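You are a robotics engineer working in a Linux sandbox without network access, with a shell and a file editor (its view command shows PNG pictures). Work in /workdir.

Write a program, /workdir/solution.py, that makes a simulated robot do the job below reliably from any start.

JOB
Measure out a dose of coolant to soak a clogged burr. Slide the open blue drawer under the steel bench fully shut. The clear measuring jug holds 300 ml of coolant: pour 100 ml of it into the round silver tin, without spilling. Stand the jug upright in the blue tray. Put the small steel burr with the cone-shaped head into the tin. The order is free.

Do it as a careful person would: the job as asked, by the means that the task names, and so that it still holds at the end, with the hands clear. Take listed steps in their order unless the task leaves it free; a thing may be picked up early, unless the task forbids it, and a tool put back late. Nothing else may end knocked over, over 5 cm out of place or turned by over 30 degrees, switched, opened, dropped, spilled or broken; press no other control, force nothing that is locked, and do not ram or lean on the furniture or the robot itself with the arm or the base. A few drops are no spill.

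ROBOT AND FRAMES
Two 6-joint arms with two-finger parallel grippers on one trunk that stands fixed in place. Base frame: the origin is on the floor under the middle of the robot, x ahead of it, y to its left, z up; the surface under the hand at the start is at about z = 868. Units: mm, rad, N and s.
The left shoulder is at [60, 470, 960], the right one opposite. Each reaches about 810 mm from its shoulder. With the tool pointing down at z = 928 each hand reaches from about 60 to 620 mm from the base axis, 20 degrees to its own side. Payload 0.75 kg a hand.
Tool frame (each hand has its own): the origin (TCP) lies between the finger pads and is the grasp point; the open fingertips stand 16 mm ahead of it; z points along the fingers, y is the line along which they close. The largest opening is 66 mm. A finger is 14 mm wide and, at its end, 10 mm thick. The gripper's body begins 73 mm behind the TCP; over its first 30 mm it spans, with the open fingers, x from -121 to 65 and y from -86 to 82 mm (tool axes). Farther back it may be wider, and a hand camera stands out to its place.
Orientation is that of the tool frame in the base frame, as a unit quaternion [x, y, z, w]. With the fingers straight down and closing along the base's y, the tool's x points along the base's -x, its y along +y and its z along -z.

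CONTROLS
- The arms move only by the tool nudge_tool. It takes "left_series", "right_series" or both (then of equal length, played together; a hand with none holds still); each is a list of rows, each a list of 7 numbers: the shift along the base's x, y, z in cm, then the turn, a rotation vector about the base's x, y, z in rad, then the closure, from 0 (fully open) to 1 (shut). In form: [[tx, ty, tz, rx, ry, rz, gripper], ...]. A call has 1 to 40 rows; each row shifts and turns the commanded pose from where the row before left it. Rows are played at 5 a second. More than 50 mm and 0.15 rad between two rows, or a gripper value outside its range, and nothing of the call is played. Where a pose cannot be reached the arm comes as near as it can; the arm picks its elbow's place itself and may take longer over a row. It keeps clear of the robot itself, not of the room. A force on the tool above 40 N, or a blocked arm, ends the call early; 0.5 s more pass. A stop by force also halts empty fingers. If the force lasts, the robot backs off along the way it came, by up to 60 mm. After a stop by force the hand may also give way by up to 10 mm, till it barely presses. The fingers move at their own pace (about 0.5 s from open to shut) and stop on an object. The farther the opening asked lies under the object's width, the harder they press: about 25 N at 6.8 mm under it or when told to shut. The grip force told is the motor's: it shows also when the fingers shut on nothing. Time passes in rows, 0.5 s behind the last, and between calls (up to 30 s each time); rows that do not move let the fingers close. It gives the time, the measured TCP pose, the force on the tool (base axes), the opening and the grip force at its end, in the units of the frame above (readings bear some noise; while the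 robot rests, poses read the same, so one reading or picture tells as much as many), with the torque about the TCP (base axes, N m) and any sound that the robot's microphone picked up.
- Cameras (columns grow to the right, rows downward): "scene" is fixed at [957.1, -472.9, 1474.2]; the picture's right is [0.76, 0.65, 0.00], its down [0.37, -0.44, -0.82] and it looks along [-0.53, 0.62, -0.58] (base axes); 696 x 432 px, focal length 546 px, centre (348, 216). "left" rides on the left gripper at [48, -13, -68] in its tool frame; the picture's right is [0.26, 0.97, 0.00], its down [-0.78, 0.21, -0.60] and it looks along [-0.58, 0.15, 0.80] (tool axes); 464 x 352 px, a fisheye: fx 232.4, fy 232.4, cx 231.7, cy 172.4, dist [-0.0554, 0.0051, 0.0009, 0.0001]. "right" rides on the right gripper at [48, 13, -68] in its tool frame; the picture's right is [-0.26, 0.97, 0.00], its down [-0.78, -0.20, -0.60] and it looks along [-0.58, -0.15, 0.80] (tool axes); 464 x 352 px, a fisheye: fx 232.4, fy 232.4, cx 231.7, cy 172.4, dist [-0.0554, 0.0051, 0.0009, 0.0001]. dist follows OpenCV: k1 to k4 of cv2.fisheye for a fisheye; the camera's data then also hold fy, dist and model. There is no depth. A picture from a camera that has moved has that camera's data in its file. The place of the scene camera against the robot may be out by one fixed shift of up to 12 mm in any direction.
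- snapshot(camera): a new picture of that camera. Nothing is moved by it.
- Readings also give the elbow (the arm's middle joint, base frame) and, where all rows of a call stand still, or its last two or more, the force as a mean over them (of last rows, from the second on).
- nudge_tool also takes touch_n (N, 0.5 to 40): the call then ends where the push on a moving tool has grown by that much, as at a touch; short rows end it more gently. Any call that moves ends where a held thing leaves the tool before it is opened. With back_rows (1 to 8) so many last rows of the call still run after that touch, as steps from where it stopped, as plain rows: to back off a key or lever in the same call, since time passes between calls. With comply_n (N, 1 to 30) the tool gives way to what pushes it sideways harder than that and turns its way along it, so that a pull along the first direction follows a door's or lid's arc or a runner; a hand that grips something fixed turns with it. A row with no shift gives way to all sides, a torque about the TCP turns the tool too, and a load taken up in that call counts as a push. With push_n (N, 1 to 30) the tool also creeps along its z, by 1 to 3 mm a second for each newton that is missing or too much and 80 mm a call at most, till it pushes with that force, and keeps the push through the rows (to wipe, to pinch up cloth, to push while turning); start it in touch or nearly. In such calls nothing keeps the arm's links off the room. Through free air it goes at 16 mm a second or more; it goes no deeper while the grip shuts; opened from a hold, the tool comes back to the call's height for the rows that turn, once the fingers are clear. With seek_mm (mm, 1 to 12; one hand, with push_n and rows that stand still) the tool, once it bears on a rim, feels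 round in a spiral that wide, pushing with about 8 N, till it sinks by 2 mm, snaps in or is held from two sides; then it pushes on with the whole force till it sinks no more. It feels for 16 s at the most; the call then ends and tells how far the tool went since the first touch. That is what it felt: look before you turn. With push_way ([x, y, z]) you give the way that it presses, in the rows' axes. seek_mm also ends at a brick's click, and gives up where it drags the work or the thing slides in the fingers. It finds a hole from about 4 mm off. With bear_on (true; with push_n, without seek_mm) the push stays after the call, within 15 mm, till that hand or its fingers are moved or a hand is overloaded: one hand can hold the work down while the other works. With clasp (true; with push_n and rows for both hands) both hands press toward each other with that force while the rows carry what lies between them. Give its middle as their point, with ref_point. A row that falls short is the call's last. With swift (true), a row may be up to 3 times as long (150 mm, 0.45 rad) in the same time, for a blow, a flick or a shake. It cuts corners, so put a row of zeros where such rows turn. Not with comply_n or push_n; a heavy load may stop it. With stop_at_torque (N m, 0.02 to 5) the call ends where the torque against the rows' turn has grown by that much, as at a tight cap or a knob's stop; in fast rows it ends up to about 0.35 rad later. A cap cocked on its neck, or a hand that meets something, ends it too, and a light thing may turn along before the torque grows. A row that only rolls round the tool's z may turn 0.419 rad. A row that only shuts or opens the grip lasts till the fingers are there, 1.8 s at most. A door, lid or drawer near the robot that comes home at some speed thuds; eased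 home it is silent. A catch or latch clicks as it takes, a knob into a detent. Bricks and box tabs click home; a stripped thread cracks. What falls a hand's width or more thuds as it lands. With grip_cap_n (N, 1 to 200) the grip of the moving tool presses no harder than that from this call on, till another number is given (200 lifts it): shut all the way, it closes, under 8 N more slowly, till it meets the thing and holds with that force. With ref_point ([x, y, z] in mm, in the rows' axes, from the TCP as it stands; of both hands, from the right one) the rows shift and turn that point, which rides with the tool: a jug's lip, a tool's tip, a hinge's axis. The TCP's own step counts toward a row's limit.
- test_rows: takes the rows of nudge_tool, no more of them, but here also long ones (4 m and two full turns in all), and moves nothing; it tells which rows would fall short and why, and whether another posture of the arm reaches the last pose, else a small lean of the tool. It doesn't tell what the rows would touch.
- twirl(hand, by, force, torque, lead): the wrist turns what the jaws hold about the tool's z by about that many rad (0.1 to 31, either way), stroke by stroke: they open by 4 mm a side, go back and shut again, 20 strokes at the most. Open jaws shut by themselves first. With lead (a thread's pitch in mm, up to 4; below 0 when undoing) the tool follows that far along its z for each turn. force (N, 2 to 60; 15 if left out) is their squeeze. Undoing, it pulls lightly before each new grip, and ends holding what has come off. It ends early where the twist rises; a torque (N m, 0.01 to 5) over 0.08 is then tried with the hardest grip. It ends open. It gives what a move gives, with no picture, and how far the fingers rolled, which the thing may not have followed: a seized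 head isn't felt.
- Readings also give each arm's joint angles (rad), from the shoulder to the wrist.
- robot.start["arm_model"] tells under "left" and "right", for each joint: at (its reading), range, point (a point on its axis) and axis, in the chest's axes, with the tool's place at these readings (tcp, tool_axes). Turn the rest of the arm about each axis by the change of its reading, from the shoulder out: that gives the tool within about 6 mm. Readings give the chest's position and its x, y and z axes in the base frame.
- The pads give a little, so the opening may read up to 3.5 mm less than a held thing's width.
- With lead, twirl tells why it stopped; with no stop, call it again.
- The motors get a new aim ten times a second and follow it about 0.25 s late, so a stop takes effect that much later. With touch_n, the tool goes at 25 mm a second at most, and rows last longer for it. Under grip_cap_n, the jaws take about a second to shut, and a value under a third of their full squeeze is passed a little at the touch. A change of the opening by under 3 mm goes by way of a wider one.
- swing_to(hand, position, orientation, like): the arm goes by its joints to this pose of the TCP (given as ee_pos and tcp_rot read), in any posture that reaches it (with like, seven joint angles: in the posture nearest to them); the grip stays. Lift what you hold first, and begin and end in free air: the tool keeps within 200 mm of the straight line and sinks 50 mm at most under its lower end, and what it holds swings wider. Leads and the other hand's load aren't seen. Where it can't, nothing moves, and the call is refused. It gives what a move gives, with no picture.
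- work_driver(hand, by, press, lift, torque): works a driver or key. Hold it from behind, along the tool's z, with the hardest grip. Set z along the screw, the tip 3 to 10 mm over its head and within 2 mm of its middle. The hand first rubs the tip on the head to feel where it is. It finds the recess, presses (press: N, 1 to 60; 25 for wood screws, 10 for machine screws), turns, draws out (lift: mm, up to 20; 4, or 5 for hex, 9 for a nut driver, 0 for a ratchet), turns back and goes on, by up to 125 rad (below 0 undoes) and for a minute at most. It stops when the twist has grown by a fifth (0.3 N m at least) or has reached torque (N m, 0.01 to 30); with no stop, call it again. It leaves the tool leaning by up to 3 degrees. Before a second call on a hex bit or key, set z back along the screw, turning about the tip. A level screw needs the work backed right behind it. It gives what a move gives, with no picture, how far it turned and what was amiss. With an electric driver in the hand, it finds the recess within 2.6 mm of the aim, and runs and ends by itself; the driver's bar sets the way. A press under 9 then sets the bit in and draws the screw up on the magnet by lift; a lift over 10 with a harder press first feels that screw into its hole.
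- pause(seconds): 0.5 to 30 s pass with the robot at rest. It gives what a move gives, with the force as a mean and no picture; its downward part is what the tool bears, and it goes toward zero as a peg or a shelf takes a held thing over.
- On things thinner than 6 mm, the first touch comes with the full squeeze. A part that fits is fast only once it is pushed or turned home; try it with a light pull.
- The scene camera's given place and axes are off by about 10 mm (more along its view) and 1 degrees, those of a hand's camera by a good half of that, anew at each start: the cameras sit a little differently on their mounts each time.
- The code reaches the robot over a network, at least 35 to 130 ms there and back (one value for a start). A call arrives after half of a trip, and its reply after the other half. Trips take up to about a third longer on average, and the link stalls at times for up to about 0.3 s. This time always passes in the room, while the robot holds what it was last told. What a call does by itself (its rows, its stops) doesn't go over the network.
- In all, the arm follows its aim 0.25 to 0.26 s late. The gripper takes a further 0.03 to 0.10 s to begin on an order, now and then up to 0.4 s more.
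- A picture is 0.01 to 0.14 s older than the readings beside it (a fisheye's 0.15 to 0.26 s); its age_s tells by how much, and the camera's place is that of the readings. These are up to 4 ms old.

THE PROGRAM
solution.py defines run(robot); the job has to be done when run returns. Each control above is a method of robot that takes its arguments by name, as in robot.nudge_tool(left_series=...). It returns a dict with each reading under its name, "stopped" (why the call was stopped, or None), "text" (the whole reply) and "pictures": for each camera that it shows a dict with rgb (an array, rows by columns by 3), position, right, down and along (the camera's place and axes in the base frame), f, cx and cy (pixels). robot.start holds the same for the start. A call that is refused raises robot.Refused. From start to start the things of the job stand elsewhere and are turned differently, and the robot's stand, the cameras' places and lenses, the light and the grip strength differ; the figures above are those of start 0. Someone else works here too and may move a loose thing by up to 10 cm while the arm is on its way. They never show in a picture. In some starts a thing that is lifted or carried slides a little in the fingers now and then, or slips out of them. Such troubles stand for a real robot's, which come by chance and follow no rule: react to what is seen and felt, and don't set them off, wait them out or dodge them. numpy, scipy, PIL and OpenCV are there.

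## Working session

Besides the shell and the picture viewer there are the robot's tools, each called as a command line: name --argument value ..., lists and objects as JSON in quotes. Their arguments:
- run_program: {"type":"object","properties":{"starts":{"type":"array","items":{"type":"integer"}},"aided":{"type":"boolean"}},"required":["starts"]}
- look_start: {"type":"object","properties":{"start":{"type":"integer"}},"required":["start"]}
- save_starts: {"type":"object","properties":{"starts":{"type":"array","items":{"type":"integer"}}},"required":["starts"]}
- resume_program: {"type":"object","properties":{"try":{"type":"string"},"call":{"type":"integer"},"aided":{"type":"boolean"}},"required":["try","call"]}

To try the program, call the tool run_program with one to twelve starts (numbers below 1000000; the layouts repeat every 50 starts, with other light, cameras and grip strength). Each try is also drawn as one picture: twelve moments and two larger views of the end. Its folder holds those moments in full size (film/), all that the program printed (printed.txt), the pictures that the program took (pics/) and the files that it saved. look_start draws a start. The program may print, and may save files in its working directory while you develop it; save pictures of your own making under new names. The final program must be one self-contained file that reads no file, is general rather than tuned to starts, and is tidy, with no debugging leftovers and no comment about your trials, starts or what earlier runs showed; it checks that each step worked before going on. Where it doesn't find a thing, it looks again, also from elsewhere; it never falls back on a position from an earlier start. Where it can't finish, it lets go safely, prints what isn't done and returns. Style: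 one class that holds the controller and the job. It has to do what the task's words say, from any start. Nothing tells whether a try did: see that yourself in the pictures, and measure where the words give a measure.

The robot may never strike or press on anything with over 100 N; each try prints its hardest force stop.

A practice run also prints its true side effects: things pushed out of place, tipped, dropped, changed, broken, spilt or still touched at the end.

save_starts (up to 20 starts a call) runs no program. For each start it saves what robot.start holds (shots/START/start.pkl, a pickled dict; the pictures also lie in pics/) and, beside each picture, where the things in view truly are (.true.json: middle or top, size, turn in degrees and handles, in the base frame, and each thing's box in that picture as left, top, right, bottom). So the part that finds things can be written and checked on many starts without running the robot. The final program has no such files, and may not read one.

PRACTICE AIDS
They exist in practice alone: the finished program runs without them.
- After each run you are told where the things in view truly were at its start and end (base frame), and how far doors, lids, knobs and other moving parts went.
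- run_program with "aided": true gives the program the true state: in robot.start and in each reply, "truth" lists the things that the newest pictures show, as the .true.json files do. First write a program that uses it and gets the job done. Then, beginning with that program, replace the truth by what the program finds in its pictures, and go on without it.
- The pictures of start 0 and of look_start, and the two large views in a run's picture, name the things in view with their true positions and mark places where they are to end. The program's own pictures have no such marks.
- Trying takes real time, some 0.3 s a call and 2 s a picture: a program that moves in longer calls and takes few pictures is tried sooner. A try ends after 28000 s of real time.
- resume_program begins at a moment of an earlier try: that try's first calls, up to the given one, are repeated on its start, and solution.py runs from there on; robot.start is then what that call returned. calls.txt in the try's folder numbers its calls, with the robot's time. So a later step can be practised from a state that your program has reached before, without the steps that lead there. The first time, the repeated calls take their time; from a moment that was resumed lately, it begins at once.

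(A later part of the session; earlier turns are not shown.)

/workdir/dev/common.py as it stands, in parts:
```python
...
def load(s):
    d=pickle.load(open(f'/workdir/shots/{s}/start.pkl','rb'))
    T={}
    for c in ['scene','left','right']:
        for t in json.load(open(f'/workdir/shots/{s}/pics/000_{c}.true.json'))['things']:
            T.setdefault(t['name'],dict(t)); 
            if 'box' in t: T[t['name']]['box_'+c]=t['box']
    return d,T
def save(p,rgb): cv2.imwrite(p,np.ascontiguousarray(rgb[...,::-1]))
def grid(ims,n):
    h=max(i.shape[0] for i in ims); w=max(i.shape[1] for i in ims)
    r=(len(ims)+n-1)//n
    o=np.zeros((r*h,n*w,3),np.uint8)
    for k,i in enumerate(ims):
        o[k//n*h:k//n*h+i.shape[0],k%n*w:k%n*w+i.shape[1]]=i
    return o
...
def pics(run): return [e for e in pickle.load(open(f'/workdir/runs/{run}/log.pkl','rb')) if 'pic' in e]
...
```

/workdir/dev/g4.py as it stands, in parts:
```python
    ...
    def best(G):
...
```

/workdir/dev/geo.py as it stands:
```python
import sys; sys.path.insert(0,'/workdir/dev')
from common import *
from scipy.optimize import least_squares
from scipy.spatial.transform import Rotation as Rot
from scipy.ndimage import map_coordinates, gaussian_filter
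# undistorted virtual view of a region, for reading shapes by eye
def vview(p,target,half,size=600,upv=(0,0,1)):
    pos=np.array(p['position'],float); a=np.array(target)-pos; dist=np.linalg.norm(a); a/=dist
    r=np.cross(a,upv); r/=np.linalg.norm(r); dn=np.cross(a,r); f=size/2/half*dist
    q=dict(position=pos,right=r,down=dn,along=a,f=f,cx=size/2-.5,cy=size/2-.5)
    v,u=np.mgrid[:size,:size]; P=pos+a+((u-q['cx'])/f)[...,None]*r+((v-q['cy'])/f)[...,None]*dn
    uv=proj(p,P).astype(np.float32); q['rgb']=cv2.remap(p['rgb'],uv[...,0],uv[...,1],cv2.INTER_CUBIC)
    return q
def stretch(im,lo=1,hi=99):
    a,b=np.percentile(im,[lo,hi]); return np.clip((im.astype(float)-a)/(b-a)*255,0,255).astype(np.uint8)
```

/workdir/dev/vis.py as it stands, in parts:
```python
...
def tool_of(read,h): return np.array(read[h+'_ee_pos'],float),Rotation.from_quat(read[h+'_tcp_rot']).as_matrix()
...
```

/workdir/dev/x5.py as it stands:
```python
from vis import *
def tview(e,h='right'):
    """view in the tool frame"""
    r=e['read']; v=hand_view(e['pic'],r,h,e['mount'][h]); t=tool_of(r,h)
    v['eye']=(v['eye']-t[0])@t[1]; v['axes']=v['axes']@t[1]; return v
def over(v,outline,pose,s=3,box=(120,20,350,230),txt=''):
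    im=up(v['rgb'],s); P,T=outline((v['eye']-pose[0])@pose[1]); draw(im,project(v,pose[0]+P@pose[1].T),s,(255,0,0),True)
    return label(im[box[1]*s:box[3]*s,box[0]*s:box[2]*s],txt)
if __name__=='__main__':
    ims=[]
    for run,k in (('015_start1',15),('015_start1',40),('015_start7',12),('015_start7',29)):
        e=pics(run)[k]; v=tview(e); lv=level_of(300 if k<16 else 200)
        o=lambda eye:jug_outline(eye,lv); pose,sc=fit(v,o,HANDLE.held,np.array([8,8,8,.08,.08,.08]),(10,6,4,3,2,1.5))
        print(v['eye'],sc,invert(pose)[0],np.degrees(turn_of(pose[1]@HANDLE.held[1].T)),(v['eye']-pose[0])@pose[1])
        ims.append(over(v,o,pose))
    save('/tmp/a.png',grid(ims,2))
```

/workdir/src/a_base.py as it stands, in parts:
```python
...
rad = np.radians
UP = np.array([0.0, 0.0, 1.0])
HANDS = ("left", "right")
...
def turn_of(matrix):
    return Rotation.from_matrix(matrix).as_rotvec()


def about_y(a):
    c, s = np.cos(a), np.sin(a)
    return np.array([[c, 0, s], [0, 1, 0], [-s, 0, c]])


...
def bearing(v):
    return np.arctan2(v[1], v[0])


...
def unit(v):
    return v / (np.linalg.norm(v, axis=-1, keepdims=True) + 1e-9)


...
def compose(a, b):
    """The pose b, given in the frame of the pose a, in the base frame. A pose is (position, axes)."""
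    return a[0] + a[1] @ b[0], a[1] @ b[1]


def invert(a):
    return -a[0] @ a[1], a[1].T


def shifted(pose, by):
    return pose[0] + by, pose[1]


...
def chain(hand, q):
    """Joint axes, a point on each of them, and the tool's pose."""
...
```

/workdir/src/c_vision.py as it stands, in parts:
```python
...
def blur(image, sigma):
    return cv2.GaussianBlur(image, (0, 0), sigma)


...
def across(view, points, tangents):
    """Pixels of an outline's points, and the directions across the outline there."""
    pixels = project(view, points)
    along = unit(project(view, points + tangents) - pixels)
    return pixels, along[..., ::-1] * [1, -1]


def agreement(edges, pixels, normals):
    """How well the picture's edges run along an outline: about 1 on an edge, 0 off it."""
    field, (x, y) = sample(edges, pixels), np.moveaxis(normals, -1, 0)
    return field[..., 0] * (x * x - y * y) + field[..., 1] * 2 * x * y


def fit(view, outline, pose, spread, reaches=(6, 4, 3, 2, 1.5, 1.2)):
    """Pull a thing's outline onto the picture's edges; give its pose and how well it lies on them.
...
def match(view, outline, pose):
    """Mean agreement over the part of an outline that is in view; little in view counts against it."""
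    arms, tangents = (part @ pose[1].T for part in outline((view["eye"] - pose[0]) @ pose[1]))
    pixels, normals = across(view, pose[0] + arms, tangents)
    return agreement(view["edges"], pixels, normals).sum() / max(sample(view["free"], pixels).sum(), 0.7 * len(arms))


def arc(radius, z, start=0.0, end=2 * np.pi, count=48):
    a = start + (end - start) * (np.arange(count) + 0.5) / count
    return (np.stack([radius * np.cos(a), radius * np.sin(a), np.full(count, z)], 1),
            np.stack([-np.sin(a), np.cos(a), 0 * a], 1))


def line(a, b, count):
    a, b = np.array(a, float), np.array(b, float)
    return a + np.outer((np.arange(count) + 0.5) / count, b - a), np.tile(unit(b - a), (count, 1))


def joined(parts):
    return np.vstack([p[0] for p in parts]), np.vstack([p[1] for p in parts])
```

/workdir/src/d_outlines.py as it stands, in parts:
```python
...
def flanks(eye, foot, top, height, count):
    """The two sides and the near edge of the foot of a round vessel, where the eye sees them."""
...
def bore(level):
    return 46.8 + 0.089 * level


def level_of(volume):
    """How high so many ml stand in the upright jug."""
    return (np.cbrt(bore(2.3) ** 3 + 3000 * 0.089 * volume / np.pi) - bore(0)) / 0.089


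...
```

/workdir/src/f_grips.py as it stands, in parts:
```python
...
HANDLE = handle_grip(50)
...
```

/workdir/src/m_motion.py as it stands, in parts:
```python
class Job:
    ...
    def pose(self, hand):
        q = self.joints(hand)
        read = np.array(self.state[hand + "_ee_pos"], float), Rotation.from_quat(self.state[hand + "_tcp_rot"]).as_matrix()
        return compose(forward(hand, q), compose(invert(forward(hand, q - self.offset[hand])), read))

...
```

View /tmp/a.png

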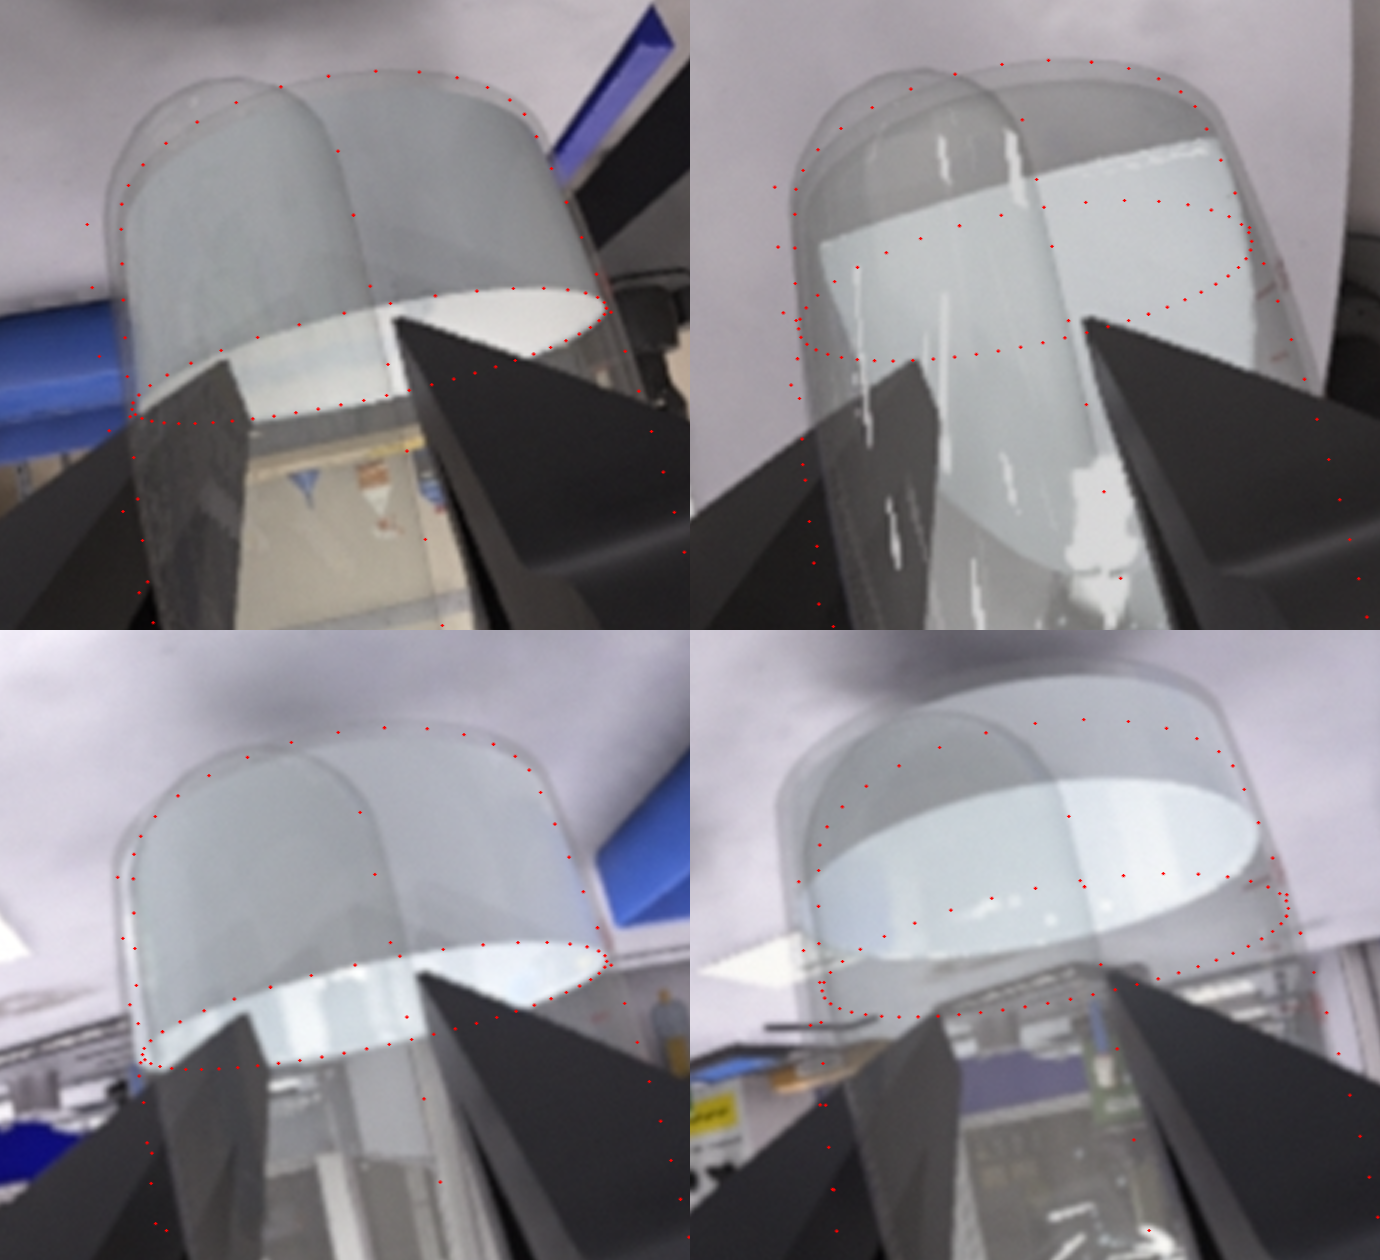

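```bash
cd /workdir/dev; cat > x6.py <<'E'
from x5 import *
from scipy.optimize import minimize
def outl(eye,p,lv=None):
    R0,R1,zf,Ri,hz,hc,hw,hr,ht=p
    half=np.arccos(R0/np.hypot(*eye[:2])); f=bearing(eye)
    parts=[arc(R0,0,f-half,f+half,30),arc(Ri,zf,f-half,f+half,30),*flanks(eye,R0,R0+0.089*70,70,12)[:2]]
    # handle
    size=np.array([ht,hw,hc]); c=np.array([hr,0,hz]); e=(eye-c)/size; n=unit(e); d=np.linalg.norm(e)
    u=unit(np.cross(n,UP)); v=np.cross(n,u); a=np.linspace(0,np.pi,24)[:,None]; k=np.sqrt(1-1/d**2)
    P=c+size*(n/d+k*(np.cos(a)*u+np.sin(a)*v)); parts.append((P,unit(np.gradient(P,axis=0))))
    for q in (P[0],P[-1]): parts.append(line(q,q+[1.2,0,26],10))
    if lv: parts.append(arc(bore(lv),lv,count=40))
    return joined(parts)
S=[]
for run,k in (('015_start1',15),('015_start1',17),('015_start1',40),('015_start1',41),('015_start7',12),('015_start7',14),('015_start7',27),('014_start7',23)):
    e=pics(run)[k]; v=tview(e); up_=e['tag'].startswith('take'); S.append([v,level_of(300) if up_ else None,HANDLE.held])
p=np.array([49,0,2.5,47,40,11,11.5,93.3,5.6]); SP=np.array([4,2,4,.02,.05,.02])
for it in range(4):
    for s in S:
        o=lambda eye:outl(eye,p,s[1]); st=[s[2]] if it else [shifted(HANDLE.held,HANDLE.held[1]@[0,0,z]) for z in (-4,-2,0,2)]
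        s[2],sc=max((fit(s[0],o,a,SP,(6,4,3,2,1.5)) for a in st),key=lambda f:f[1]); print('%.2f'%sc,end=' ')
    E=[dict(s[0],edges=blur(s[0]['edges'],[2,1.2,.7,.5][it])) for s in S]
    r=minimize(lambda x:-np.mean([match(v,lambda eye:outl(eye,x,s[1]),s[2]) for v,s in zip(E,S)]),p,method='Nelder-Mead',options=dict(initial_simplex=np.vstack([p,p+np.eye(9)*.8]),maxfev=500)); p=r.x; print(p,r.fun)
ims=[]
for s in S:
    print(invert(s[2])[0],np.degrees(turn_of(s[2][1]@HANDLE.held[1].T)))
for k in (0,2,4,6): s=S[k]; ims.append(over(s[0],lambda eye:outl(eye,p,s[1]),s[2]))
save('/tmp/a.png',grid(ims,2))
E
python x6.py
```

```text
0.65 0.63 0.67 0.59 0.57 0.57 0.68 0.56 [48.8  1.   4.7 49.4 40.  11.6 11.4 92.8  1.7] -0.38292285137097515
0.64 0.72 0.69 0.68 0.58 0.65 0.68 0.62 [48.9  1.   4.6 49.  40.6 12.4 11.5 92.6  2.6] -0.48775732505513203
0.68 0.74 0.77 0.72 0.60 0.69 0.69 0.60 [49.   1.4  4.7 48.9 40.9 12.7 11.5 92.4  4.1] -0.5914623128252585
0.71 0.76 0.81 0.77 0.60 0.67 0.68 0.59 [49.   1.1  4.6 48.8 40.6 12.5 11.5 92.1  5.3] -0.6494681977295444
[70.8  1.2 65.6] [-1.6  0.2 -1.7]
[71.7  0.6 66.1] [-1.5  1.9 -0.1]
[71.8  0.2 65.9] [-1.3  2.  -0.1]
[71.5  0.2 66.1] [-1.2  1.9 -0.2]
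[70.2  0.2 64.6] [ 0.7  1.9 -0.4]
[69.6  0.2 64.9] [-0.5  5.6  1.1]
[66.8  0.3 64.1] [-0.1  4.6  0.3]
[69.6  0.5 66.7] [ 1.2  2.  -0.8]
```

View /tmp/a.png

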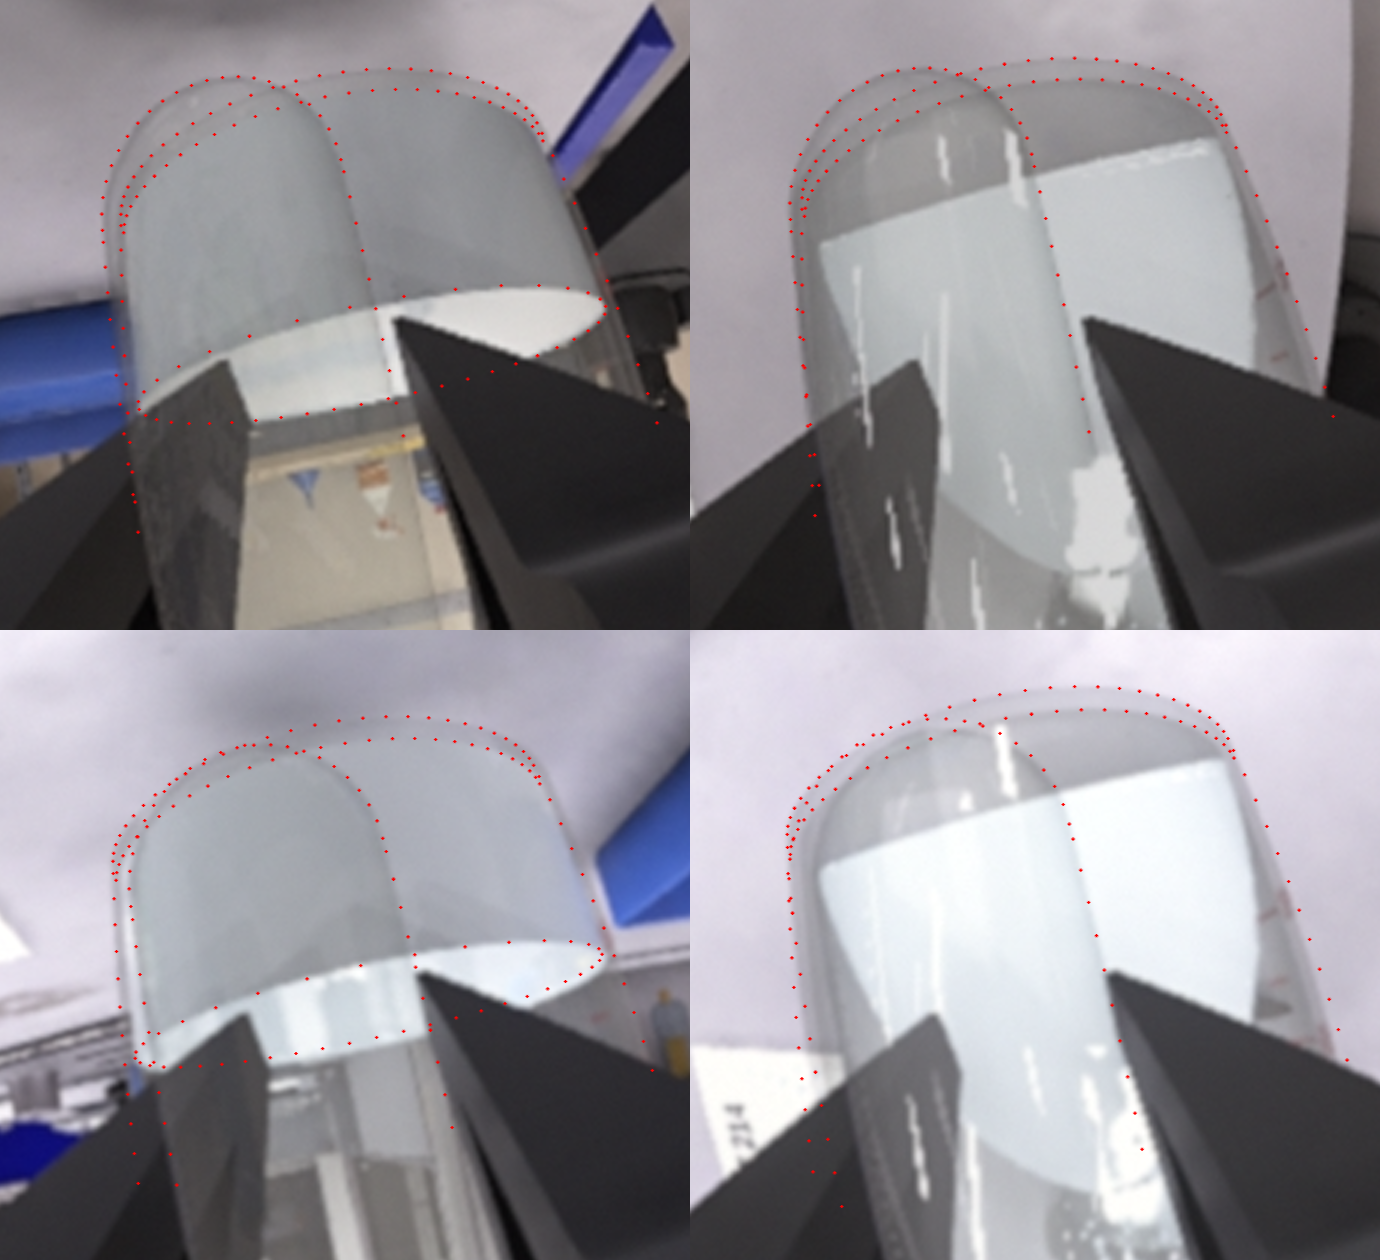

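```bash
cd /workdir/dev; cat > x7.py <<'E'
from x5 import *
from scipy.optimize import minimize
import time
def outl(eye,p):
    R0,zf,Ri,hz,hr,rb,sl,hl=p
    half=np.arccos(R0/np.hypot(*eye[:2])); f=bearing(eye)
    parts=[arc(R0,0,f-half,f+half,30),arc(Ri,zf,f-half,f+half,30),*flanks(eye,R0,R0+sl*.7,70,12)[:2]]
    c=np.array([hr,0,hz]); n=unit(eye-c); d=np.linalg.norm(eye-c)/rb
    u=unit(np.cross(n,UP)); v=np.cross(n,u); a=np.linspace(0,np.pi,24)[:,None]; k=np.sqrt(1-1/d**2)
    P=c+rb*(n/d+k*(np.cos(a)*u+np.sin(a)*v)); parts.append((P,unit(np.gradient(P,axis=0))))
    for q in (P[0],P[-1]): parts.append(line(q,q+[hl,0,26],10))
    return joined(parts)
PIV=np.array([85,0,85.])
def search(v,p,SP=np.array([3,1.5,3,.015,.04,.015])):
    # jug frame of nominal hold
    H=HANDLE.held; E=blur(v['edges'],1.2); best=[]
    for pitch in rad(np.arange(-4,31,2)):
        ax=H[1]@about_y(-pitch); pos=H[0]+H[1]@PIV-ax@PIV
        P,T=(x@ax.T for x in outl((v['eye']-pos)@ax,p)); sh=np.mgrid[-12:13:2,-1.5:2:1.5,-14:9:1.5].reshape(3,-1).T@H[1].T
        sc=agreement(E,*across(v,pos+sh[:,None]+P,T)).mean(1); best.append((sc.max(),(pos+sh[sc.argmax()],ax)))
    best.sort(key=lambda b:-b[0])
    return max((fit(v,lambda eye:outl(eye,p),b[1],SP,(3,2,1.5,1.2)) for b in best[:6]),key=lambda f:f[1])
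S=[]
for run,k in (('015_start1',15),('015_start1',17),('015_start1',40),('015_start1',41),('015_start1',42),('015_start7',12),('015_start7',14),('015_start7',27),('015_start7',28),('015_start7',29),('014_start7',23),('014_start7',58),('015_start7',37),('015_start7',38)):
    e=pics(run)[k]; v=tview(e,e['cam']); S.append([v,e,None])
p=np.array([49,4.6,48.8,40.6,92,11.5,8.9,1.2])
for it in range(4):
    t0=time.time()
    for s in S:
        s[2],sc=search(s[0],p); s[3:]=[sc]; print('%.2f'%sc,end=' ')
    t0=(time.time()-t0)/len(S)
    if it==3: break
    E=[dict(s[0],edges=blur(s[0]['edges'],[1.2,.7,.5][it])) for s in S]
    r=minimize(lambda x:-np.mean([match(v,lambda eye:outl(eye,x),s[2]) for v,s in zip(E,S)]),p,method='Nelder-Mead',options=dict(initial_simplex=np.vstack([p,p+np.eye(8)*.6]),maxfev=400)); p=r.x; print(p,r.fun,t0)
print()
for s in S:
    e=s[1]; q=np.delete(e['read'][e['cam']+'_joint angles'],2); j=compose(tool_of(e['read'],e['cam']),s[2])
    print(e['tag'][:6],(s[2][0]+s[2][1]@PIV-HANDLE.held[0]-HANDLE.held[1]@PIV)@HANDLE.held[1],np.degrees(turn_of(HANDLE.held[1].T@s[2][1])),'tilt %.1f'%np.degrees(np.arccos(j[1][2,2])),'true',e['T']['measuring jug']['tilt'],'%.2f'%s[3],e['read'][e['cam']+'_grip_width'])
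save('/tmp/a.png',grid([over(S[k][0],lambda eye:outl(eye,p),S[k][2],2,(100,0,350,220)) for k in (2,4,7,9,11,13)],3))
E
python x7.py
```

```text
0.49 0.65 0.64 0.62 0.59 0.59 0.69 0.73 0.68 0.56 0.56 0.58 0.51 0.20 [49.   4.6 48.8 40.6 91.8 11.5  7.9  2.2] -0.43655275105634167 0.8402451957975116
0.49 0.60 0.65 0.63 0.61 0.62 0.68 0.76 0.70 0.59 0.58 0.58 0.51 0.21 [49.   4.5 48.8 40.6 91.7 11.6  7.   2.8] -0.5166309974504362 0.881051778793335
0.52 0.62 0.64 0.63 0.62 0.65 0.67 0.77 0.70 0.60 0.61 0.59 0.52 0.21 [49.   4.5 48.9 40.6 91.7 11.6  6.8  2.9] -0.5603931321405535 0.6726504734584263
0.52 0.64 0.64 0.63 0.62 0.66 0.65 0.77 0.70 0.60 0.62 0.58 0.52 0.21 
take_j [-11.3   0.2  -5.9] [ 0.1 -0.3  0.6] tilt 2.8 true 1 0.52 21.8
pour [-7.6 -0.4 -2. ] [ 0.1 -2.5  0.7] tilt 42.3 true 41 0.64 21.7
rest [-5.2 -1.7  5.2] [ 0.1 -5.5 -0. ] tilt 62.5 true 59 0.64 21.7
rest [-7.2 -0.  -1.8] [ 0.1 -2.5  0.5] tilt 41.2 true 40 0.63 21.7
stow_j [-10.2   0.   -5.7] [ -0.  -10.1   0.3] tilt 5.9 true 5 0.62 21.4
take_j [-5.5  0.2  0. ] [-0.1 -2.4 -0.1] tilt 2.9 true 2 0.66 21.8
pour [-10.9   0.1  -0.6] [-0.  -7.6 -0. ] tilt 48.5 true 45 0.65 21.7
rest [-2.5 -0.4  2.3] [-0.  -5.4 -0.1] tilt 60.3 true 59 0.77 21.7
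rest [-2.8 -0.4  2.2] [-0.  -5.3 -0.1] tilt 45.8 true 44 0.70 21.7
stand_ [-1.5  0.7 -0.6] [ 0.2 -8.4 -0.1] tilt 6.9 true 9 0.60 21.9
take_j [-5.7  0.3 -2.3] [-0.  -2.8 -0.2] tilt 2.6 true 1 0.62 21.8
stand_ [-5.3  0.9 -6.4] [ -0.  -14.7  -0.1] tilt 15.6 true 17 0.58 21.7
take_j [-6.5 -0.1 -6.3] [ 0.  -4.4 -0.3] tilt 4.3 true 3 0.52 21.8
put_ju [ 6.2  1.1 -2.5] [  0.  -21.6   0.1] tilt 63.9 true 0 0.21 66.0
```

View /tmp/a.png

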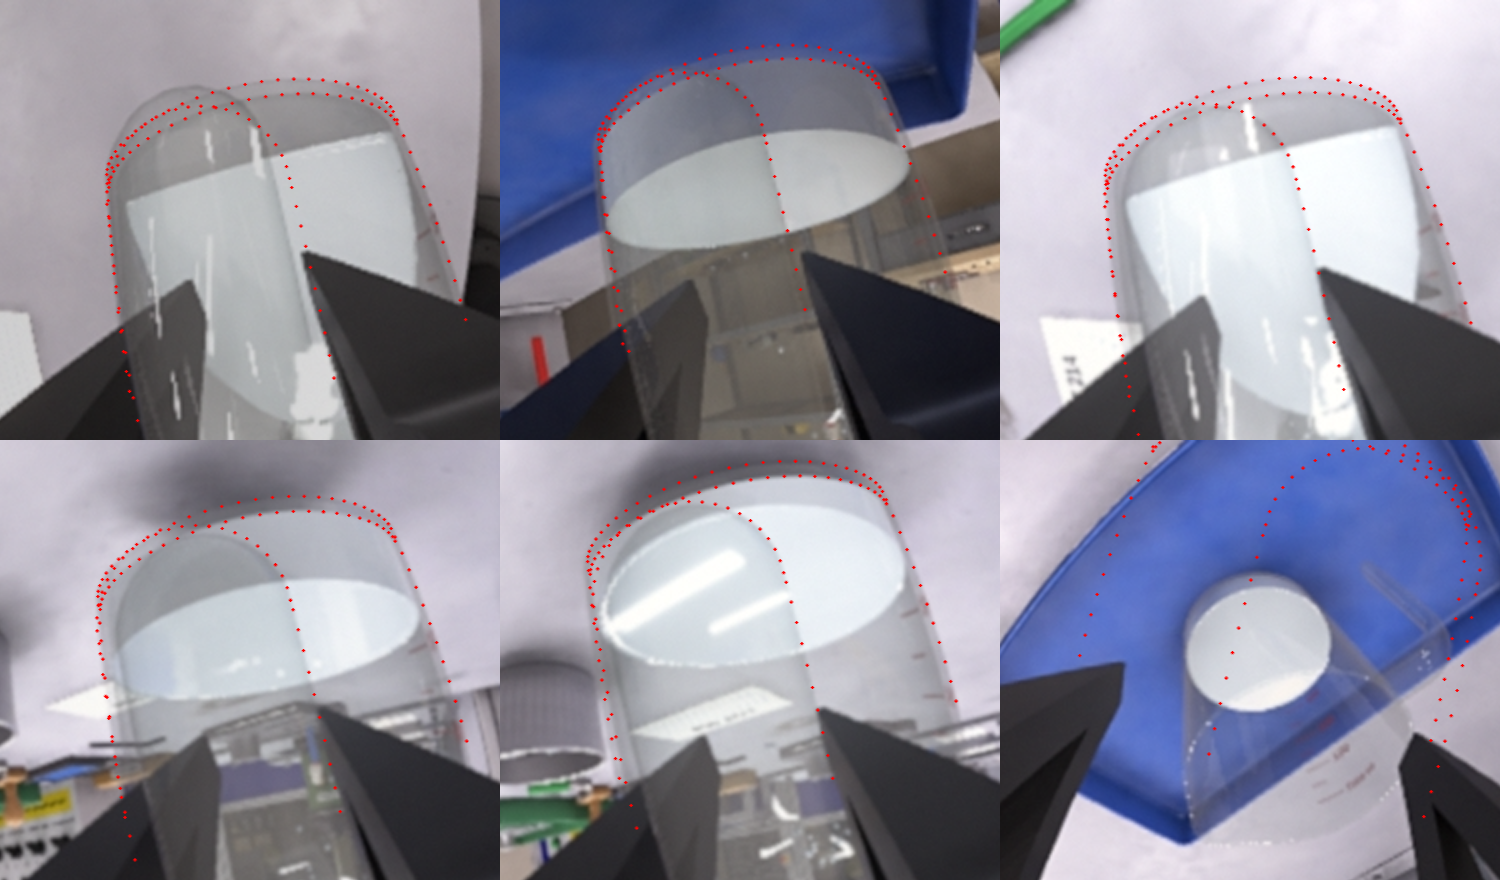

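```bash
cd /workdir/dev; python - <<'E'
s=open('x7.py').read()
a=s.index('def outl'); b=s.index('PIV=')
s=s[:a]+'''def outl(eye,p):
    R0,zf,Ri,hz,hr,hw,sl,hl,ht,hc=p
    half=np.arccos(R0/np.hypot(*eye[:2])); f=bearing(eye)
    parts=[arc(R0,0,f-half,f+half,30),arc(Ri,zf,f-half,f+half,30),*flanks(eye,R0,R0+sl*.7,70,12)[:2]]
    size=np.array([ht,hw,hc]); c=np.array([hr,0,hz]); e=(eye-c)/size; n=unit(e); d=np.linalg.norm(e)
    u=unit(np.cross(n,UP)); v=np.cross(n,u); a=np.linspace(0,np.pi,30)[:,None]; k=np.sqrt(1-1/d**2)
    P=c+size*(n/d+k*(np.cos(a)*u+np.sin(a)*v)); parts.append((P,unit(np.gradient(P,axis=0))))
    for q in (P[0],P[-1]): parts.append(line(q,q+[hl,0,26],10))
    return joined(parts)
'''+s[b:]
s=s.replace('p=np.array([49,4.6,48.8,40.6,92,11.5,8.9,1.2])','p=np.array([49,4.6,48.8,40.6,92.1,11.5,8.5,1.2,5.4,12.5])').replace('np.eye(8)','np.eye(10)').replace('PIV=np.array([85,0,85.])','PIV=np.array([56,0,55.])').replace(",('015_start7',38)","").replace('(2,4,7,9,11,13)','(2,4,7,9,11,12)').replace('maxfev=400','maxfev=700')
open('x7.py','w').write(s)
E
python x7.py
```

```text
0.53 0.64 0.75 0.70 0.59 0.65 0.70 0.69 0.63 0.57 0.56 0.56 0.53 [49.1  4.3 48.4 40.6 91.9 11.6  7.   1.7  5.6 12.6] -0.463491153133098 0.7472929587730994
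0.51 0.66 0.75 0.71 0.59 0.65 0.69 0.72 0.64 0.57 0.56 0.59 0.53 [49.2  3.6 47.7 40.6 91.8 11.6  6.7  2.   5.4 12.7] -0.5498096782036067 0.5520479495708759
0.51 0.67 0.78 0.71 0.60 0.68 0.71 0.74 0.67 0.57 0.61 0.64 0.53 [49.2  3.6 47.7 40.7 91.8 11.6  6.6  1.9  5.4 12.7] -0.601916288403168 0.6563716118152325
0.51 0.67 0.78 0.71 0.59 0.68 0.71 0.74 0.68 0.58 0.61 0.64 0.53 
take_j [-4.3  0.  -2.5] [ 0.  -2.3  0.1] tilt 3.3 true 1 0.51 21.8
pour [-3.8 -0.6 -1.8] [ 0.2 -1.8  0.4] tilt 41.7 true 41 0.67 21.7
rest [-0.4 -1.6  0.9] [ 0.1 -1.6  0.2] tilt 58.6 true 59 0.78 21.7
rest [-0.2 -1.6  0.6] [ 0.1 -1.5  0.1] tilt 40.2 true 40 0.71 21.7
stow_j [-2.5 -0.3 -9. ] [ 0.  -9.2  0.4] tilt 5.2 true 5 0.59 21.4
take_j [-2.2 -0.  -0. ] [-0.2 -1.7  0.4] tilt 2.4 true 2 0.68 21.8
pour [ 0.6 -0.7 -0.7] [ 0.1 -4.7 -0.1] tilt 45.6 true 45 0.71 21.7
rest [-0.3 -0.3 -0.6] [-0.1 -5.5 -0.1] tilt 60.4 true 59 0.74 21.7
rest [ 1.4 -0.2  0.2] [-0.  -4.5  0. ] tilt 45.0 true 44 0.68 21.7
stand_ [-1.1  1.  -6.8] [ 0.  -9.9 -0.2] tilt 8.1 true 9 0.58 21.9
take_j [-2.3  0.1 -2.7] [-0.2 -2.   0.2] tilt 2.1 true 1 0.61 21.8
stand_ [  4.9   1.1 -11.2] [  0.  -14.4  -0.3] tilt 15.3 true 17 0.64 21.7
take_j [-2.  -0.1 -7.1] [-0.1 -3.8 -0. ] tilt 4.8 true 3 0.53 21.8
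```

View /tmp/a.png

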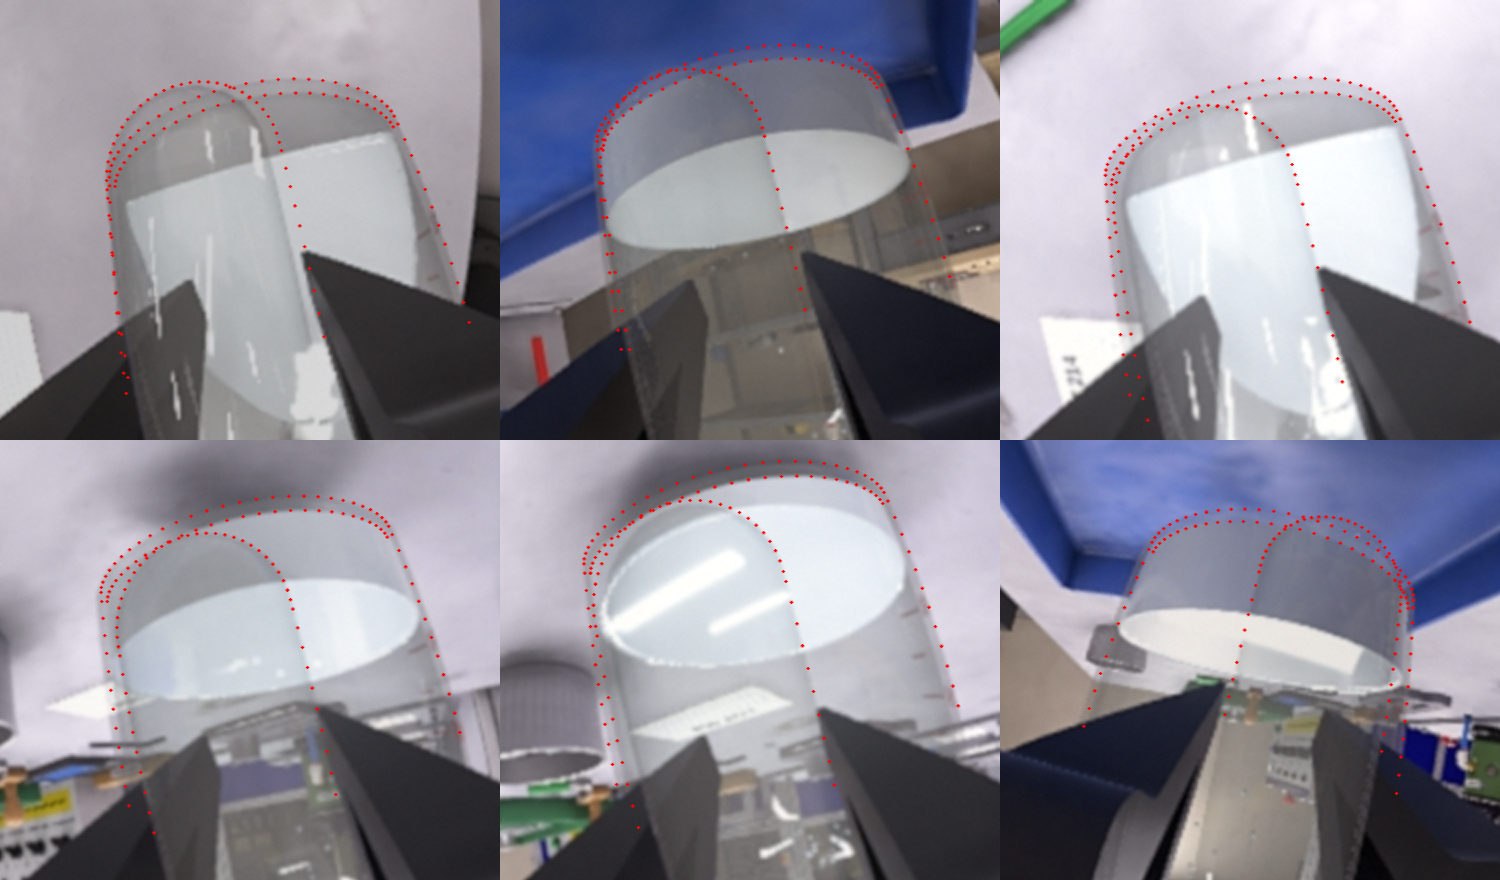

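```bash
cd /workdir/dev; python - <<'E'
s=open('x7.py').read()
s=s[:s.index('S=[]')]+'''
p=np.array([49.2,3.6,47.7,40.7,91.8,11.6,6.6,1.9,5.4,12.7])
def ring(x):
    z0,tx,ty,r0=x; a=np.linspace(0,2*np.pi,90); z=z0+50*(tx*np.cos(a)+ty*np.sin(a))/57.3; r=r0+.089*(z-z0); z=z0+r*(tx*np.cos(a)+ty*np.sin(a))/57.3
    P=np.stack([r*np.cos(a),r*np.sin(a),z],1); return P,unit(np.gradient(P,axis=0))
ims=[]
for run,k in (('015_start1',15),('015_start1',42),('015_start7',12),('015_start7',29),('015_start7',36),('015_start7',37),('014_start7',23),('014_start7',58)):
    e=pics(run)[k]; v=tview(e,e['cam']); pose,sc=search(v,p)
    up_=UP@tool_of(e['read'],e['cam'])[1]@pose[1]; t=-np.degrees(up_[:2]/up_[2])
    x=max(([z,t[0]+d,t[1],bore(z)] for z in np.arange(18,48,.5) for d in np.arange(-6,6.1,1)),key=lambda x:match(v,lambda eye:ring(x),pose))
    x=minimize(lambda x:-match(v,lambda eye:ring(x),pose),x,method='Nelder-Mead',options=dict(initial_simplex=np.vstack([x,x+np.eye(4)*.5]))).x
    print(run,k,'%.2f'%sc,x,t,'%.2f'%match(v,lambda eye:ring(x),pose),'tilt true',e['T']['measuring jug']['tilt'])
    ims.append(over(v,lambda eye:joined([outl(eye,p),ring(x)]),pose,2,(100,0,350,220)))
save('/tmp/a.png',grid(ims,4))
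'''
open('x8.py','w').write(s)
E
python x8.py; python - <<'E'
import json
for t in json.load(open('/workdir/shots/7/pics/000_scene.true.json'))['things']:
    if t['name'] in('offcut tin','measuring jug'): print(t)
E
```

```text
015_start1 15 0.51 [44.4 -4.9 -2.3 51.3] [-1.9 -2.7] 0.27 tilt true 1
015_start1 42 0.59 [30.6 -5.8  0.2 50.3] [-4.3 -2.9] 1.04 tilt true 5
015_start7 12 0.68 [43.7 -1.6  0.6 50.4] [-1.2 -2.1] 0.76 tilt true 2
015_start7 29 0.57 [27.  -5.7 -1.1 48.6] [-4.8 -3.3] 0.84 tilt true 9
015_start7 36 0.59 [29.6 -3.6  2.3 49.5] [-3.5  0.1] 0.97 tilt true 4
015_start7 37 0.53 [29.9  3.7  1.7 50.1] [4.3 2.1] 0.82 tilt true 3
014_start7 23 0.61 [40.6 -4.6 -1.5 50. ] [-0.1 -2. ] 0.29 tilt true 1
014_start7 58 0.64 [ 24.1 -16.4  -0.7  48.5] [-15.5  -2.3] 0.87 tilt true 17
{'name': 'measuring jug', 'centre': [564.0, -36.0, 952.0], 'size': [173.0, 120.0, 145.0], 'yaw': -167.0, 'tilt': 0, 'foot_top_z': [880.0, 1025.0], 'handles': [[486.0, -55.0, 960.0]], 'box': [377, 219, 475, 304]}
{'name': 'offcut tin', 'centre': [492.0, -226.0, 905.0], 'size': [90.0, 88.0, 50.0], 'yaw': -5.0, 'tilt': 0, 'foot_top_z': [880.0, 930.0], 'box': [327, 322, 377, 378]}
```

View /tmp/a.png

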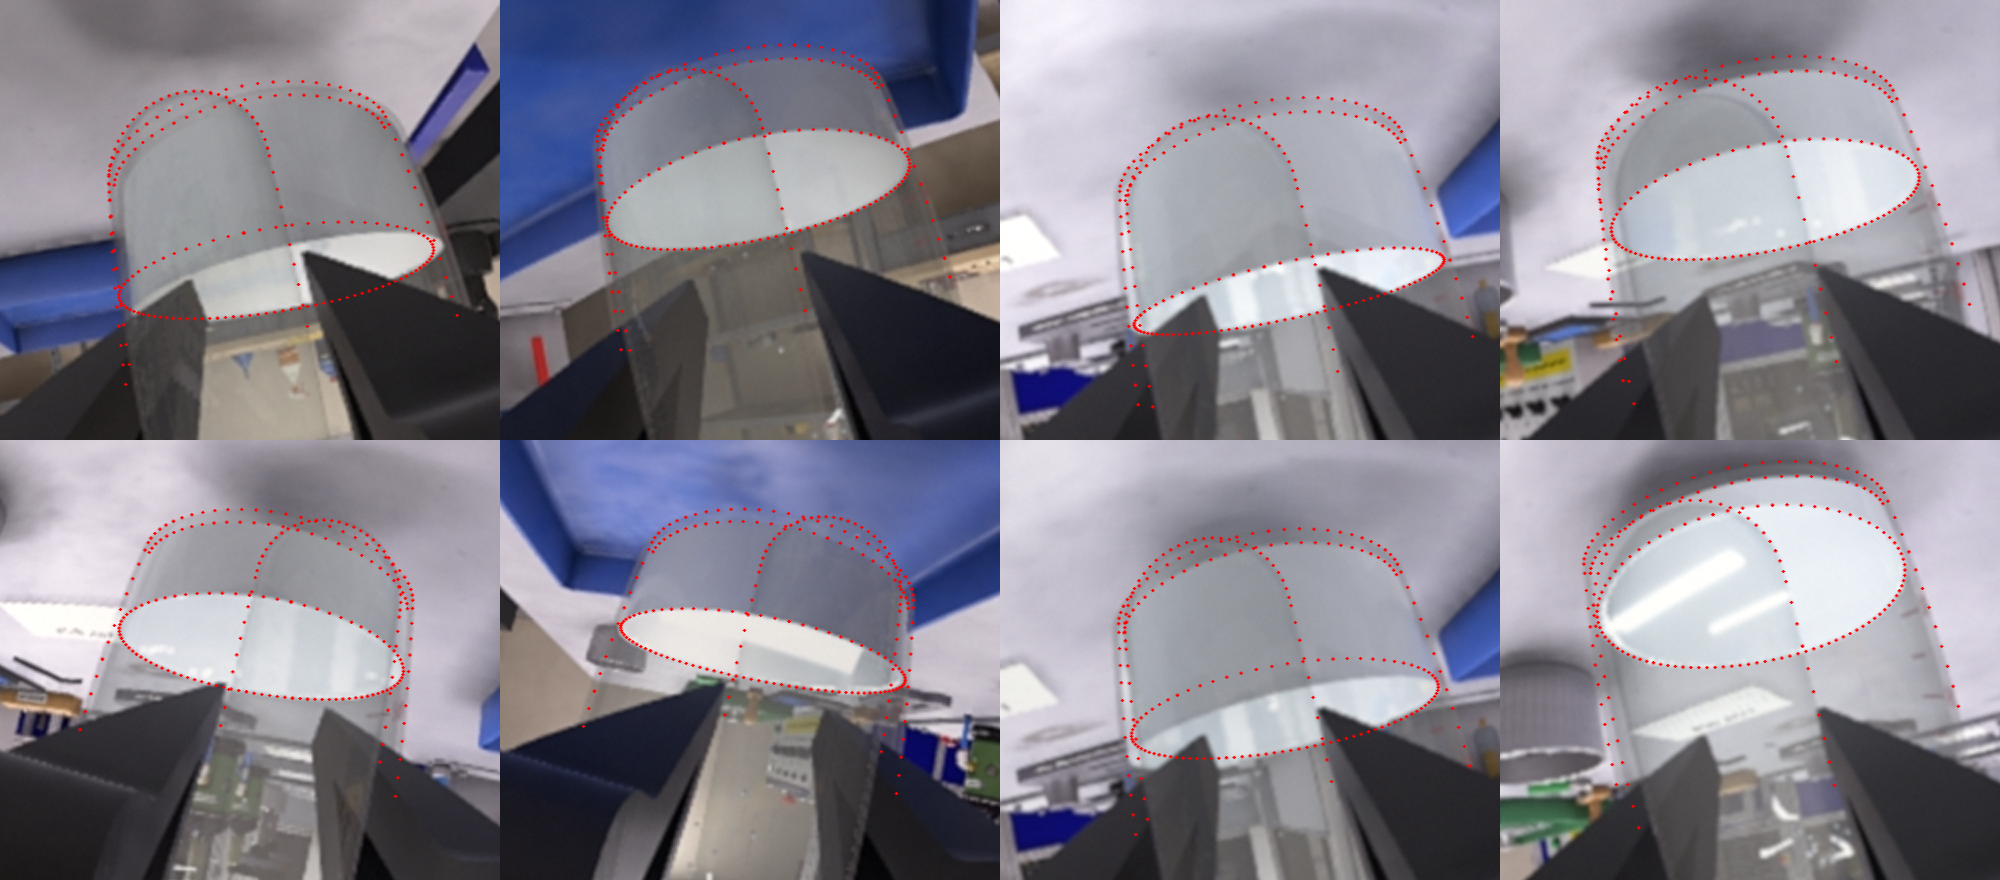

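```bash
cd /workdir/dev; cat > x9.py <<'E'
from vis import *
import glob
np.set_printoptions(precision=2)
D=[]
for f in sorted(glob.glob('/workdir/runs/01[3-5]*/mlog.pkl')):
    M=pickle.load(open(f,'rb')); L=[e for e in pickle.load(open(f.replace('mlog','log'),'rb')) if 'pic' in e]
    for e in M:
        if e['cmd'] is None or not e['way'].any(): continue
        h=e['hand']; 
        # offsets: unknown here except through aim/cmd; use reading of nearest later picture
        D.append((f.split('/')[3],e))
print(len(D)); 
src=open('/workdir/src/m_motion.py').read()
rows=[]
for run,e in D:
    h=e['hand']; q=e['q']; l,p,t=chain(h,q); reach=np.linalg.norm((p[3]-p[0])[:2])/500; tq=np.zeros(6)
    held,w=e['load']
    if held is not None:
        j=compose(t,held); tq=np.sum(np.cross(j[0]+40*j[1][:,2]-p,-w*UP)*l,axis=1)/1000
    fr=rad([0.15,0.25+0.9*reach,0.5,0.3,0.35,0.1]); sag=rad([0,-1.1*reach,0,0,0,0])-tq/[100,200,100,25,30,15]
    lead=e['bias']+sag+fr*e['way']+e['aim']-q     # command minus reading
    rows.append((reach,tq,e['way'],np.degrees(lead),np.degrees(q-e['q0']),run))
for k in range(6):
    R=[r for r in rows if abs(r[4][k])>1.0 and abs(r[2][k])==1 and np.sign(r[4][k])==r[2][k]]
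    X=np.array([[1,r[0],r[1][k],r[2][k],r[2][k]*r[0],r[2][k]*abs(r[1][k])] for r in R]); y=np.array([r[3][k] for r in R]); w=np.ones(len(y))
    for i in range(5):
        c=np.linalg.lstsq(X*w[:,None],y*w,rcond=None)[0]; res=y-X@c; w=1/np.sqrt(1+(res/.4)**2)
    print(k+1,len(R),(np.abs(X[:,2])>0).sum(),'1,reach,tq,way,way*reach,way*tq',c,'sd %.2f'%res.std(),{u[4:]:round(float(np.median([x*r[2][k] for x,r in zip(res,R) if r[5]==u])),2) for u in sorted({r[5] for r in R})})
E
python x9.py
```

```text
543
1 321 0 1,reach,tq,way,way*reach,way*tq [ 0.02 -0.02  0.    0.36 -0.18  0.  ] sd 0.28 {'start3': 0.09, 'start8': -0.06, 'start7': -0.0, 'start1': -0.05, 'start10': -0.09}
2 318 28 1,reach,tq,way,way*reach,way*tq [ 0.01 -1.58 -0.26  0.28  0.92  0.15] sd 0.56 {'start3': 0.08, 'start8': -0.09, 'start7': -0.0, 'start1': -0.06, 'start10': 0.12}
3 348 50 1,reach,tq,way,way*reach,way*tq [-0.38  0.06 -0.15  0.53 -0.06 -0.08] sd 1.00 {'start3': -0.04, 'start8': -0.03, 'start7': 0.02, 'start1': -0.08, 'start10': -0.02}
4 348 60 1,reach,tq,way,way*reach,way*tq [-0.04  0.1  -1.33  0.06  0.3  -0.16] sd 1.19 {'start3': 0.06, 'start8': -0.12, 'start7': -0.01, 'start1': -0.07, 'start10': 0.09}
5 342 46 1,reach,tq,way,way*reach,way*tq [-0.09  0.06 -0.55  0.14  0.12 -0.29] sd 0.76 {'start3': 0.01, 'start8': -0.02, 'start7': 0.02, 'start1': 0.03, 'start10': -0.02}
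6 351 67 1,reach,tq,way,way*reach,way*tq [-0.   -0.01 -3.89  0.23 -0.02  1.41] sd 1.27 {'start3': -0.0, 'start8': 0.05, 'start7': 0.0, 'start1': -0.02, 'start10': -0.05}
```

```bash
cd /workdir/dev; cat > x10.py <<'E'
from vis import *
for run in ('015_start1','015_start7','014_start7'):
    o=[]
    for k,e in enumerate(pics(run)):
        for h in HANDS:
            if e['held'][h] is not None and (e['cam']==h or k%6==0): r=e['read']; o.append('%d%s t%.0f %.1fN w%.1f'%(k,h[0],r['time'],r[h+'_gripper_force'],r[h+'_grip_width']))
    print(run,' | '.join(o))
E
python x10.py; grep -n "stand_for\|see_hold\|put_jug\|stow" ../runs/015_start7/trace.txt | cut -c1-220
```

```text
015_start1 11r t75 33.0N w6.7 | 12r t85 32.7N w6.8 | 15r t120 33.1N w21.8 | 17r t133 32.5N w21.7 | 18r t141 33.1N w21.7 | 24r t158 32.8N w21.7 | 30r t182 33.0N w21.7 | 36r t199 32.8N w21.7 | 40r t212 32.6N w21.7 | 41r t215 32.7N w21.7 | 42r t241 32.6N w21.4
015_start7 12r t75 20.3N w21.8 | 14r t97 20.4N w21.7 | 18r t110 19.9N w21.7 | 24r t133 20.1N w21.7 | 27r t139 19.8N w21.7 | 28r t141 20.1N w21.7 | 29r t164 20.0N w21.9 | 36l t221 20.2N w21.8 | 37l t236 19.3N w21.8
014_start7 23r t170 20.2N w21.8 | 24r t189 19.8N w21.8 | 30r t199 19.6N w21.8 | 36r t204 19.8N w21.8 | 42r t210 19.9N w21.8 | 48r t215 20.2N w21.8 | 54r t220 19.8N w21.7 | 58r t247 19.9N w21.7 | 66l t304 19.8N w22.0 | 67l t317 19.5N w22.0
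38: 38  75.1 < see_hold [right] -> None tool-in-jug d=[ 2.6 -1.   0.8] r=[ 1.   0.3 -0.3] est centre [567. -41. 995.] ([579. -37. 923.] yaw-165 tilt0.5) w=21.8 TRUE jug [563.0, -46.0, 993.0] yaw -167.0 tilt 2 foot 917.0
57: 80 141.3 > stow_jug []
58: 80 141.3 > stand_for [left]
60: 84 164.1 < see_hold [right] -> None tool-in-jug d=[ 2.6 -1.   0.8] r=[ 1.   0.3 -0.3] est centre [ 510.  -49. 1000.] ([524. -52. 928.] yaw168 tilt1.4) w=21.9 TRUE jug [506.0, -53.0, 985.0] yaw 166.0 tilt 9 foot 899.0
61: 84 164.1 > put_jug [right,([520. -50. 880.] yaw168 tilt0.0)]
74: 96 178.9 < put_jug  -> None TRUE jug [509.0, -55.0, 952.0] yaw 166.0 tilt 0 foot 880.0
75: 96 178.9 < stand_for  -> None 
94:119 221.0 < see_hold [left] -> None tool-in-jug d=[-2.8  0.3 -3.9] r=[-0.5  6.7  0.4] est centre [512. -39. 997.] ([517. -40. 924.] yaw165 tilt6.0) w=21.8 TRUE jug [509.0, -44.0, 991.0] yaw 165.0 tilt 4 foot 913.0
97:123 235.8 < see_hold [left] -> None tool-in-jug d=[2.8 0.7 0.3] r=[-0.8  7.7 -0.3] est centre [ 600.  296. 1025.] ([601. 283. 953.] yaw97 tilt0.0) w=21.8 TRUE jug [597.0, 292.0, 1025.0] yaw 96.0 tilt 3 foot 947.0
98:123 235.8 > put_jug [left,([600. 290. 884.] yaw96 tilt0.0)]
111:135 250.4 < put_jug  -> None TRUE jug [600.0, 296.0, 956.0] yaw 94.0 tilt 0 foot 884.0
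118:143 261.9 < stow_jug  -> None 
```

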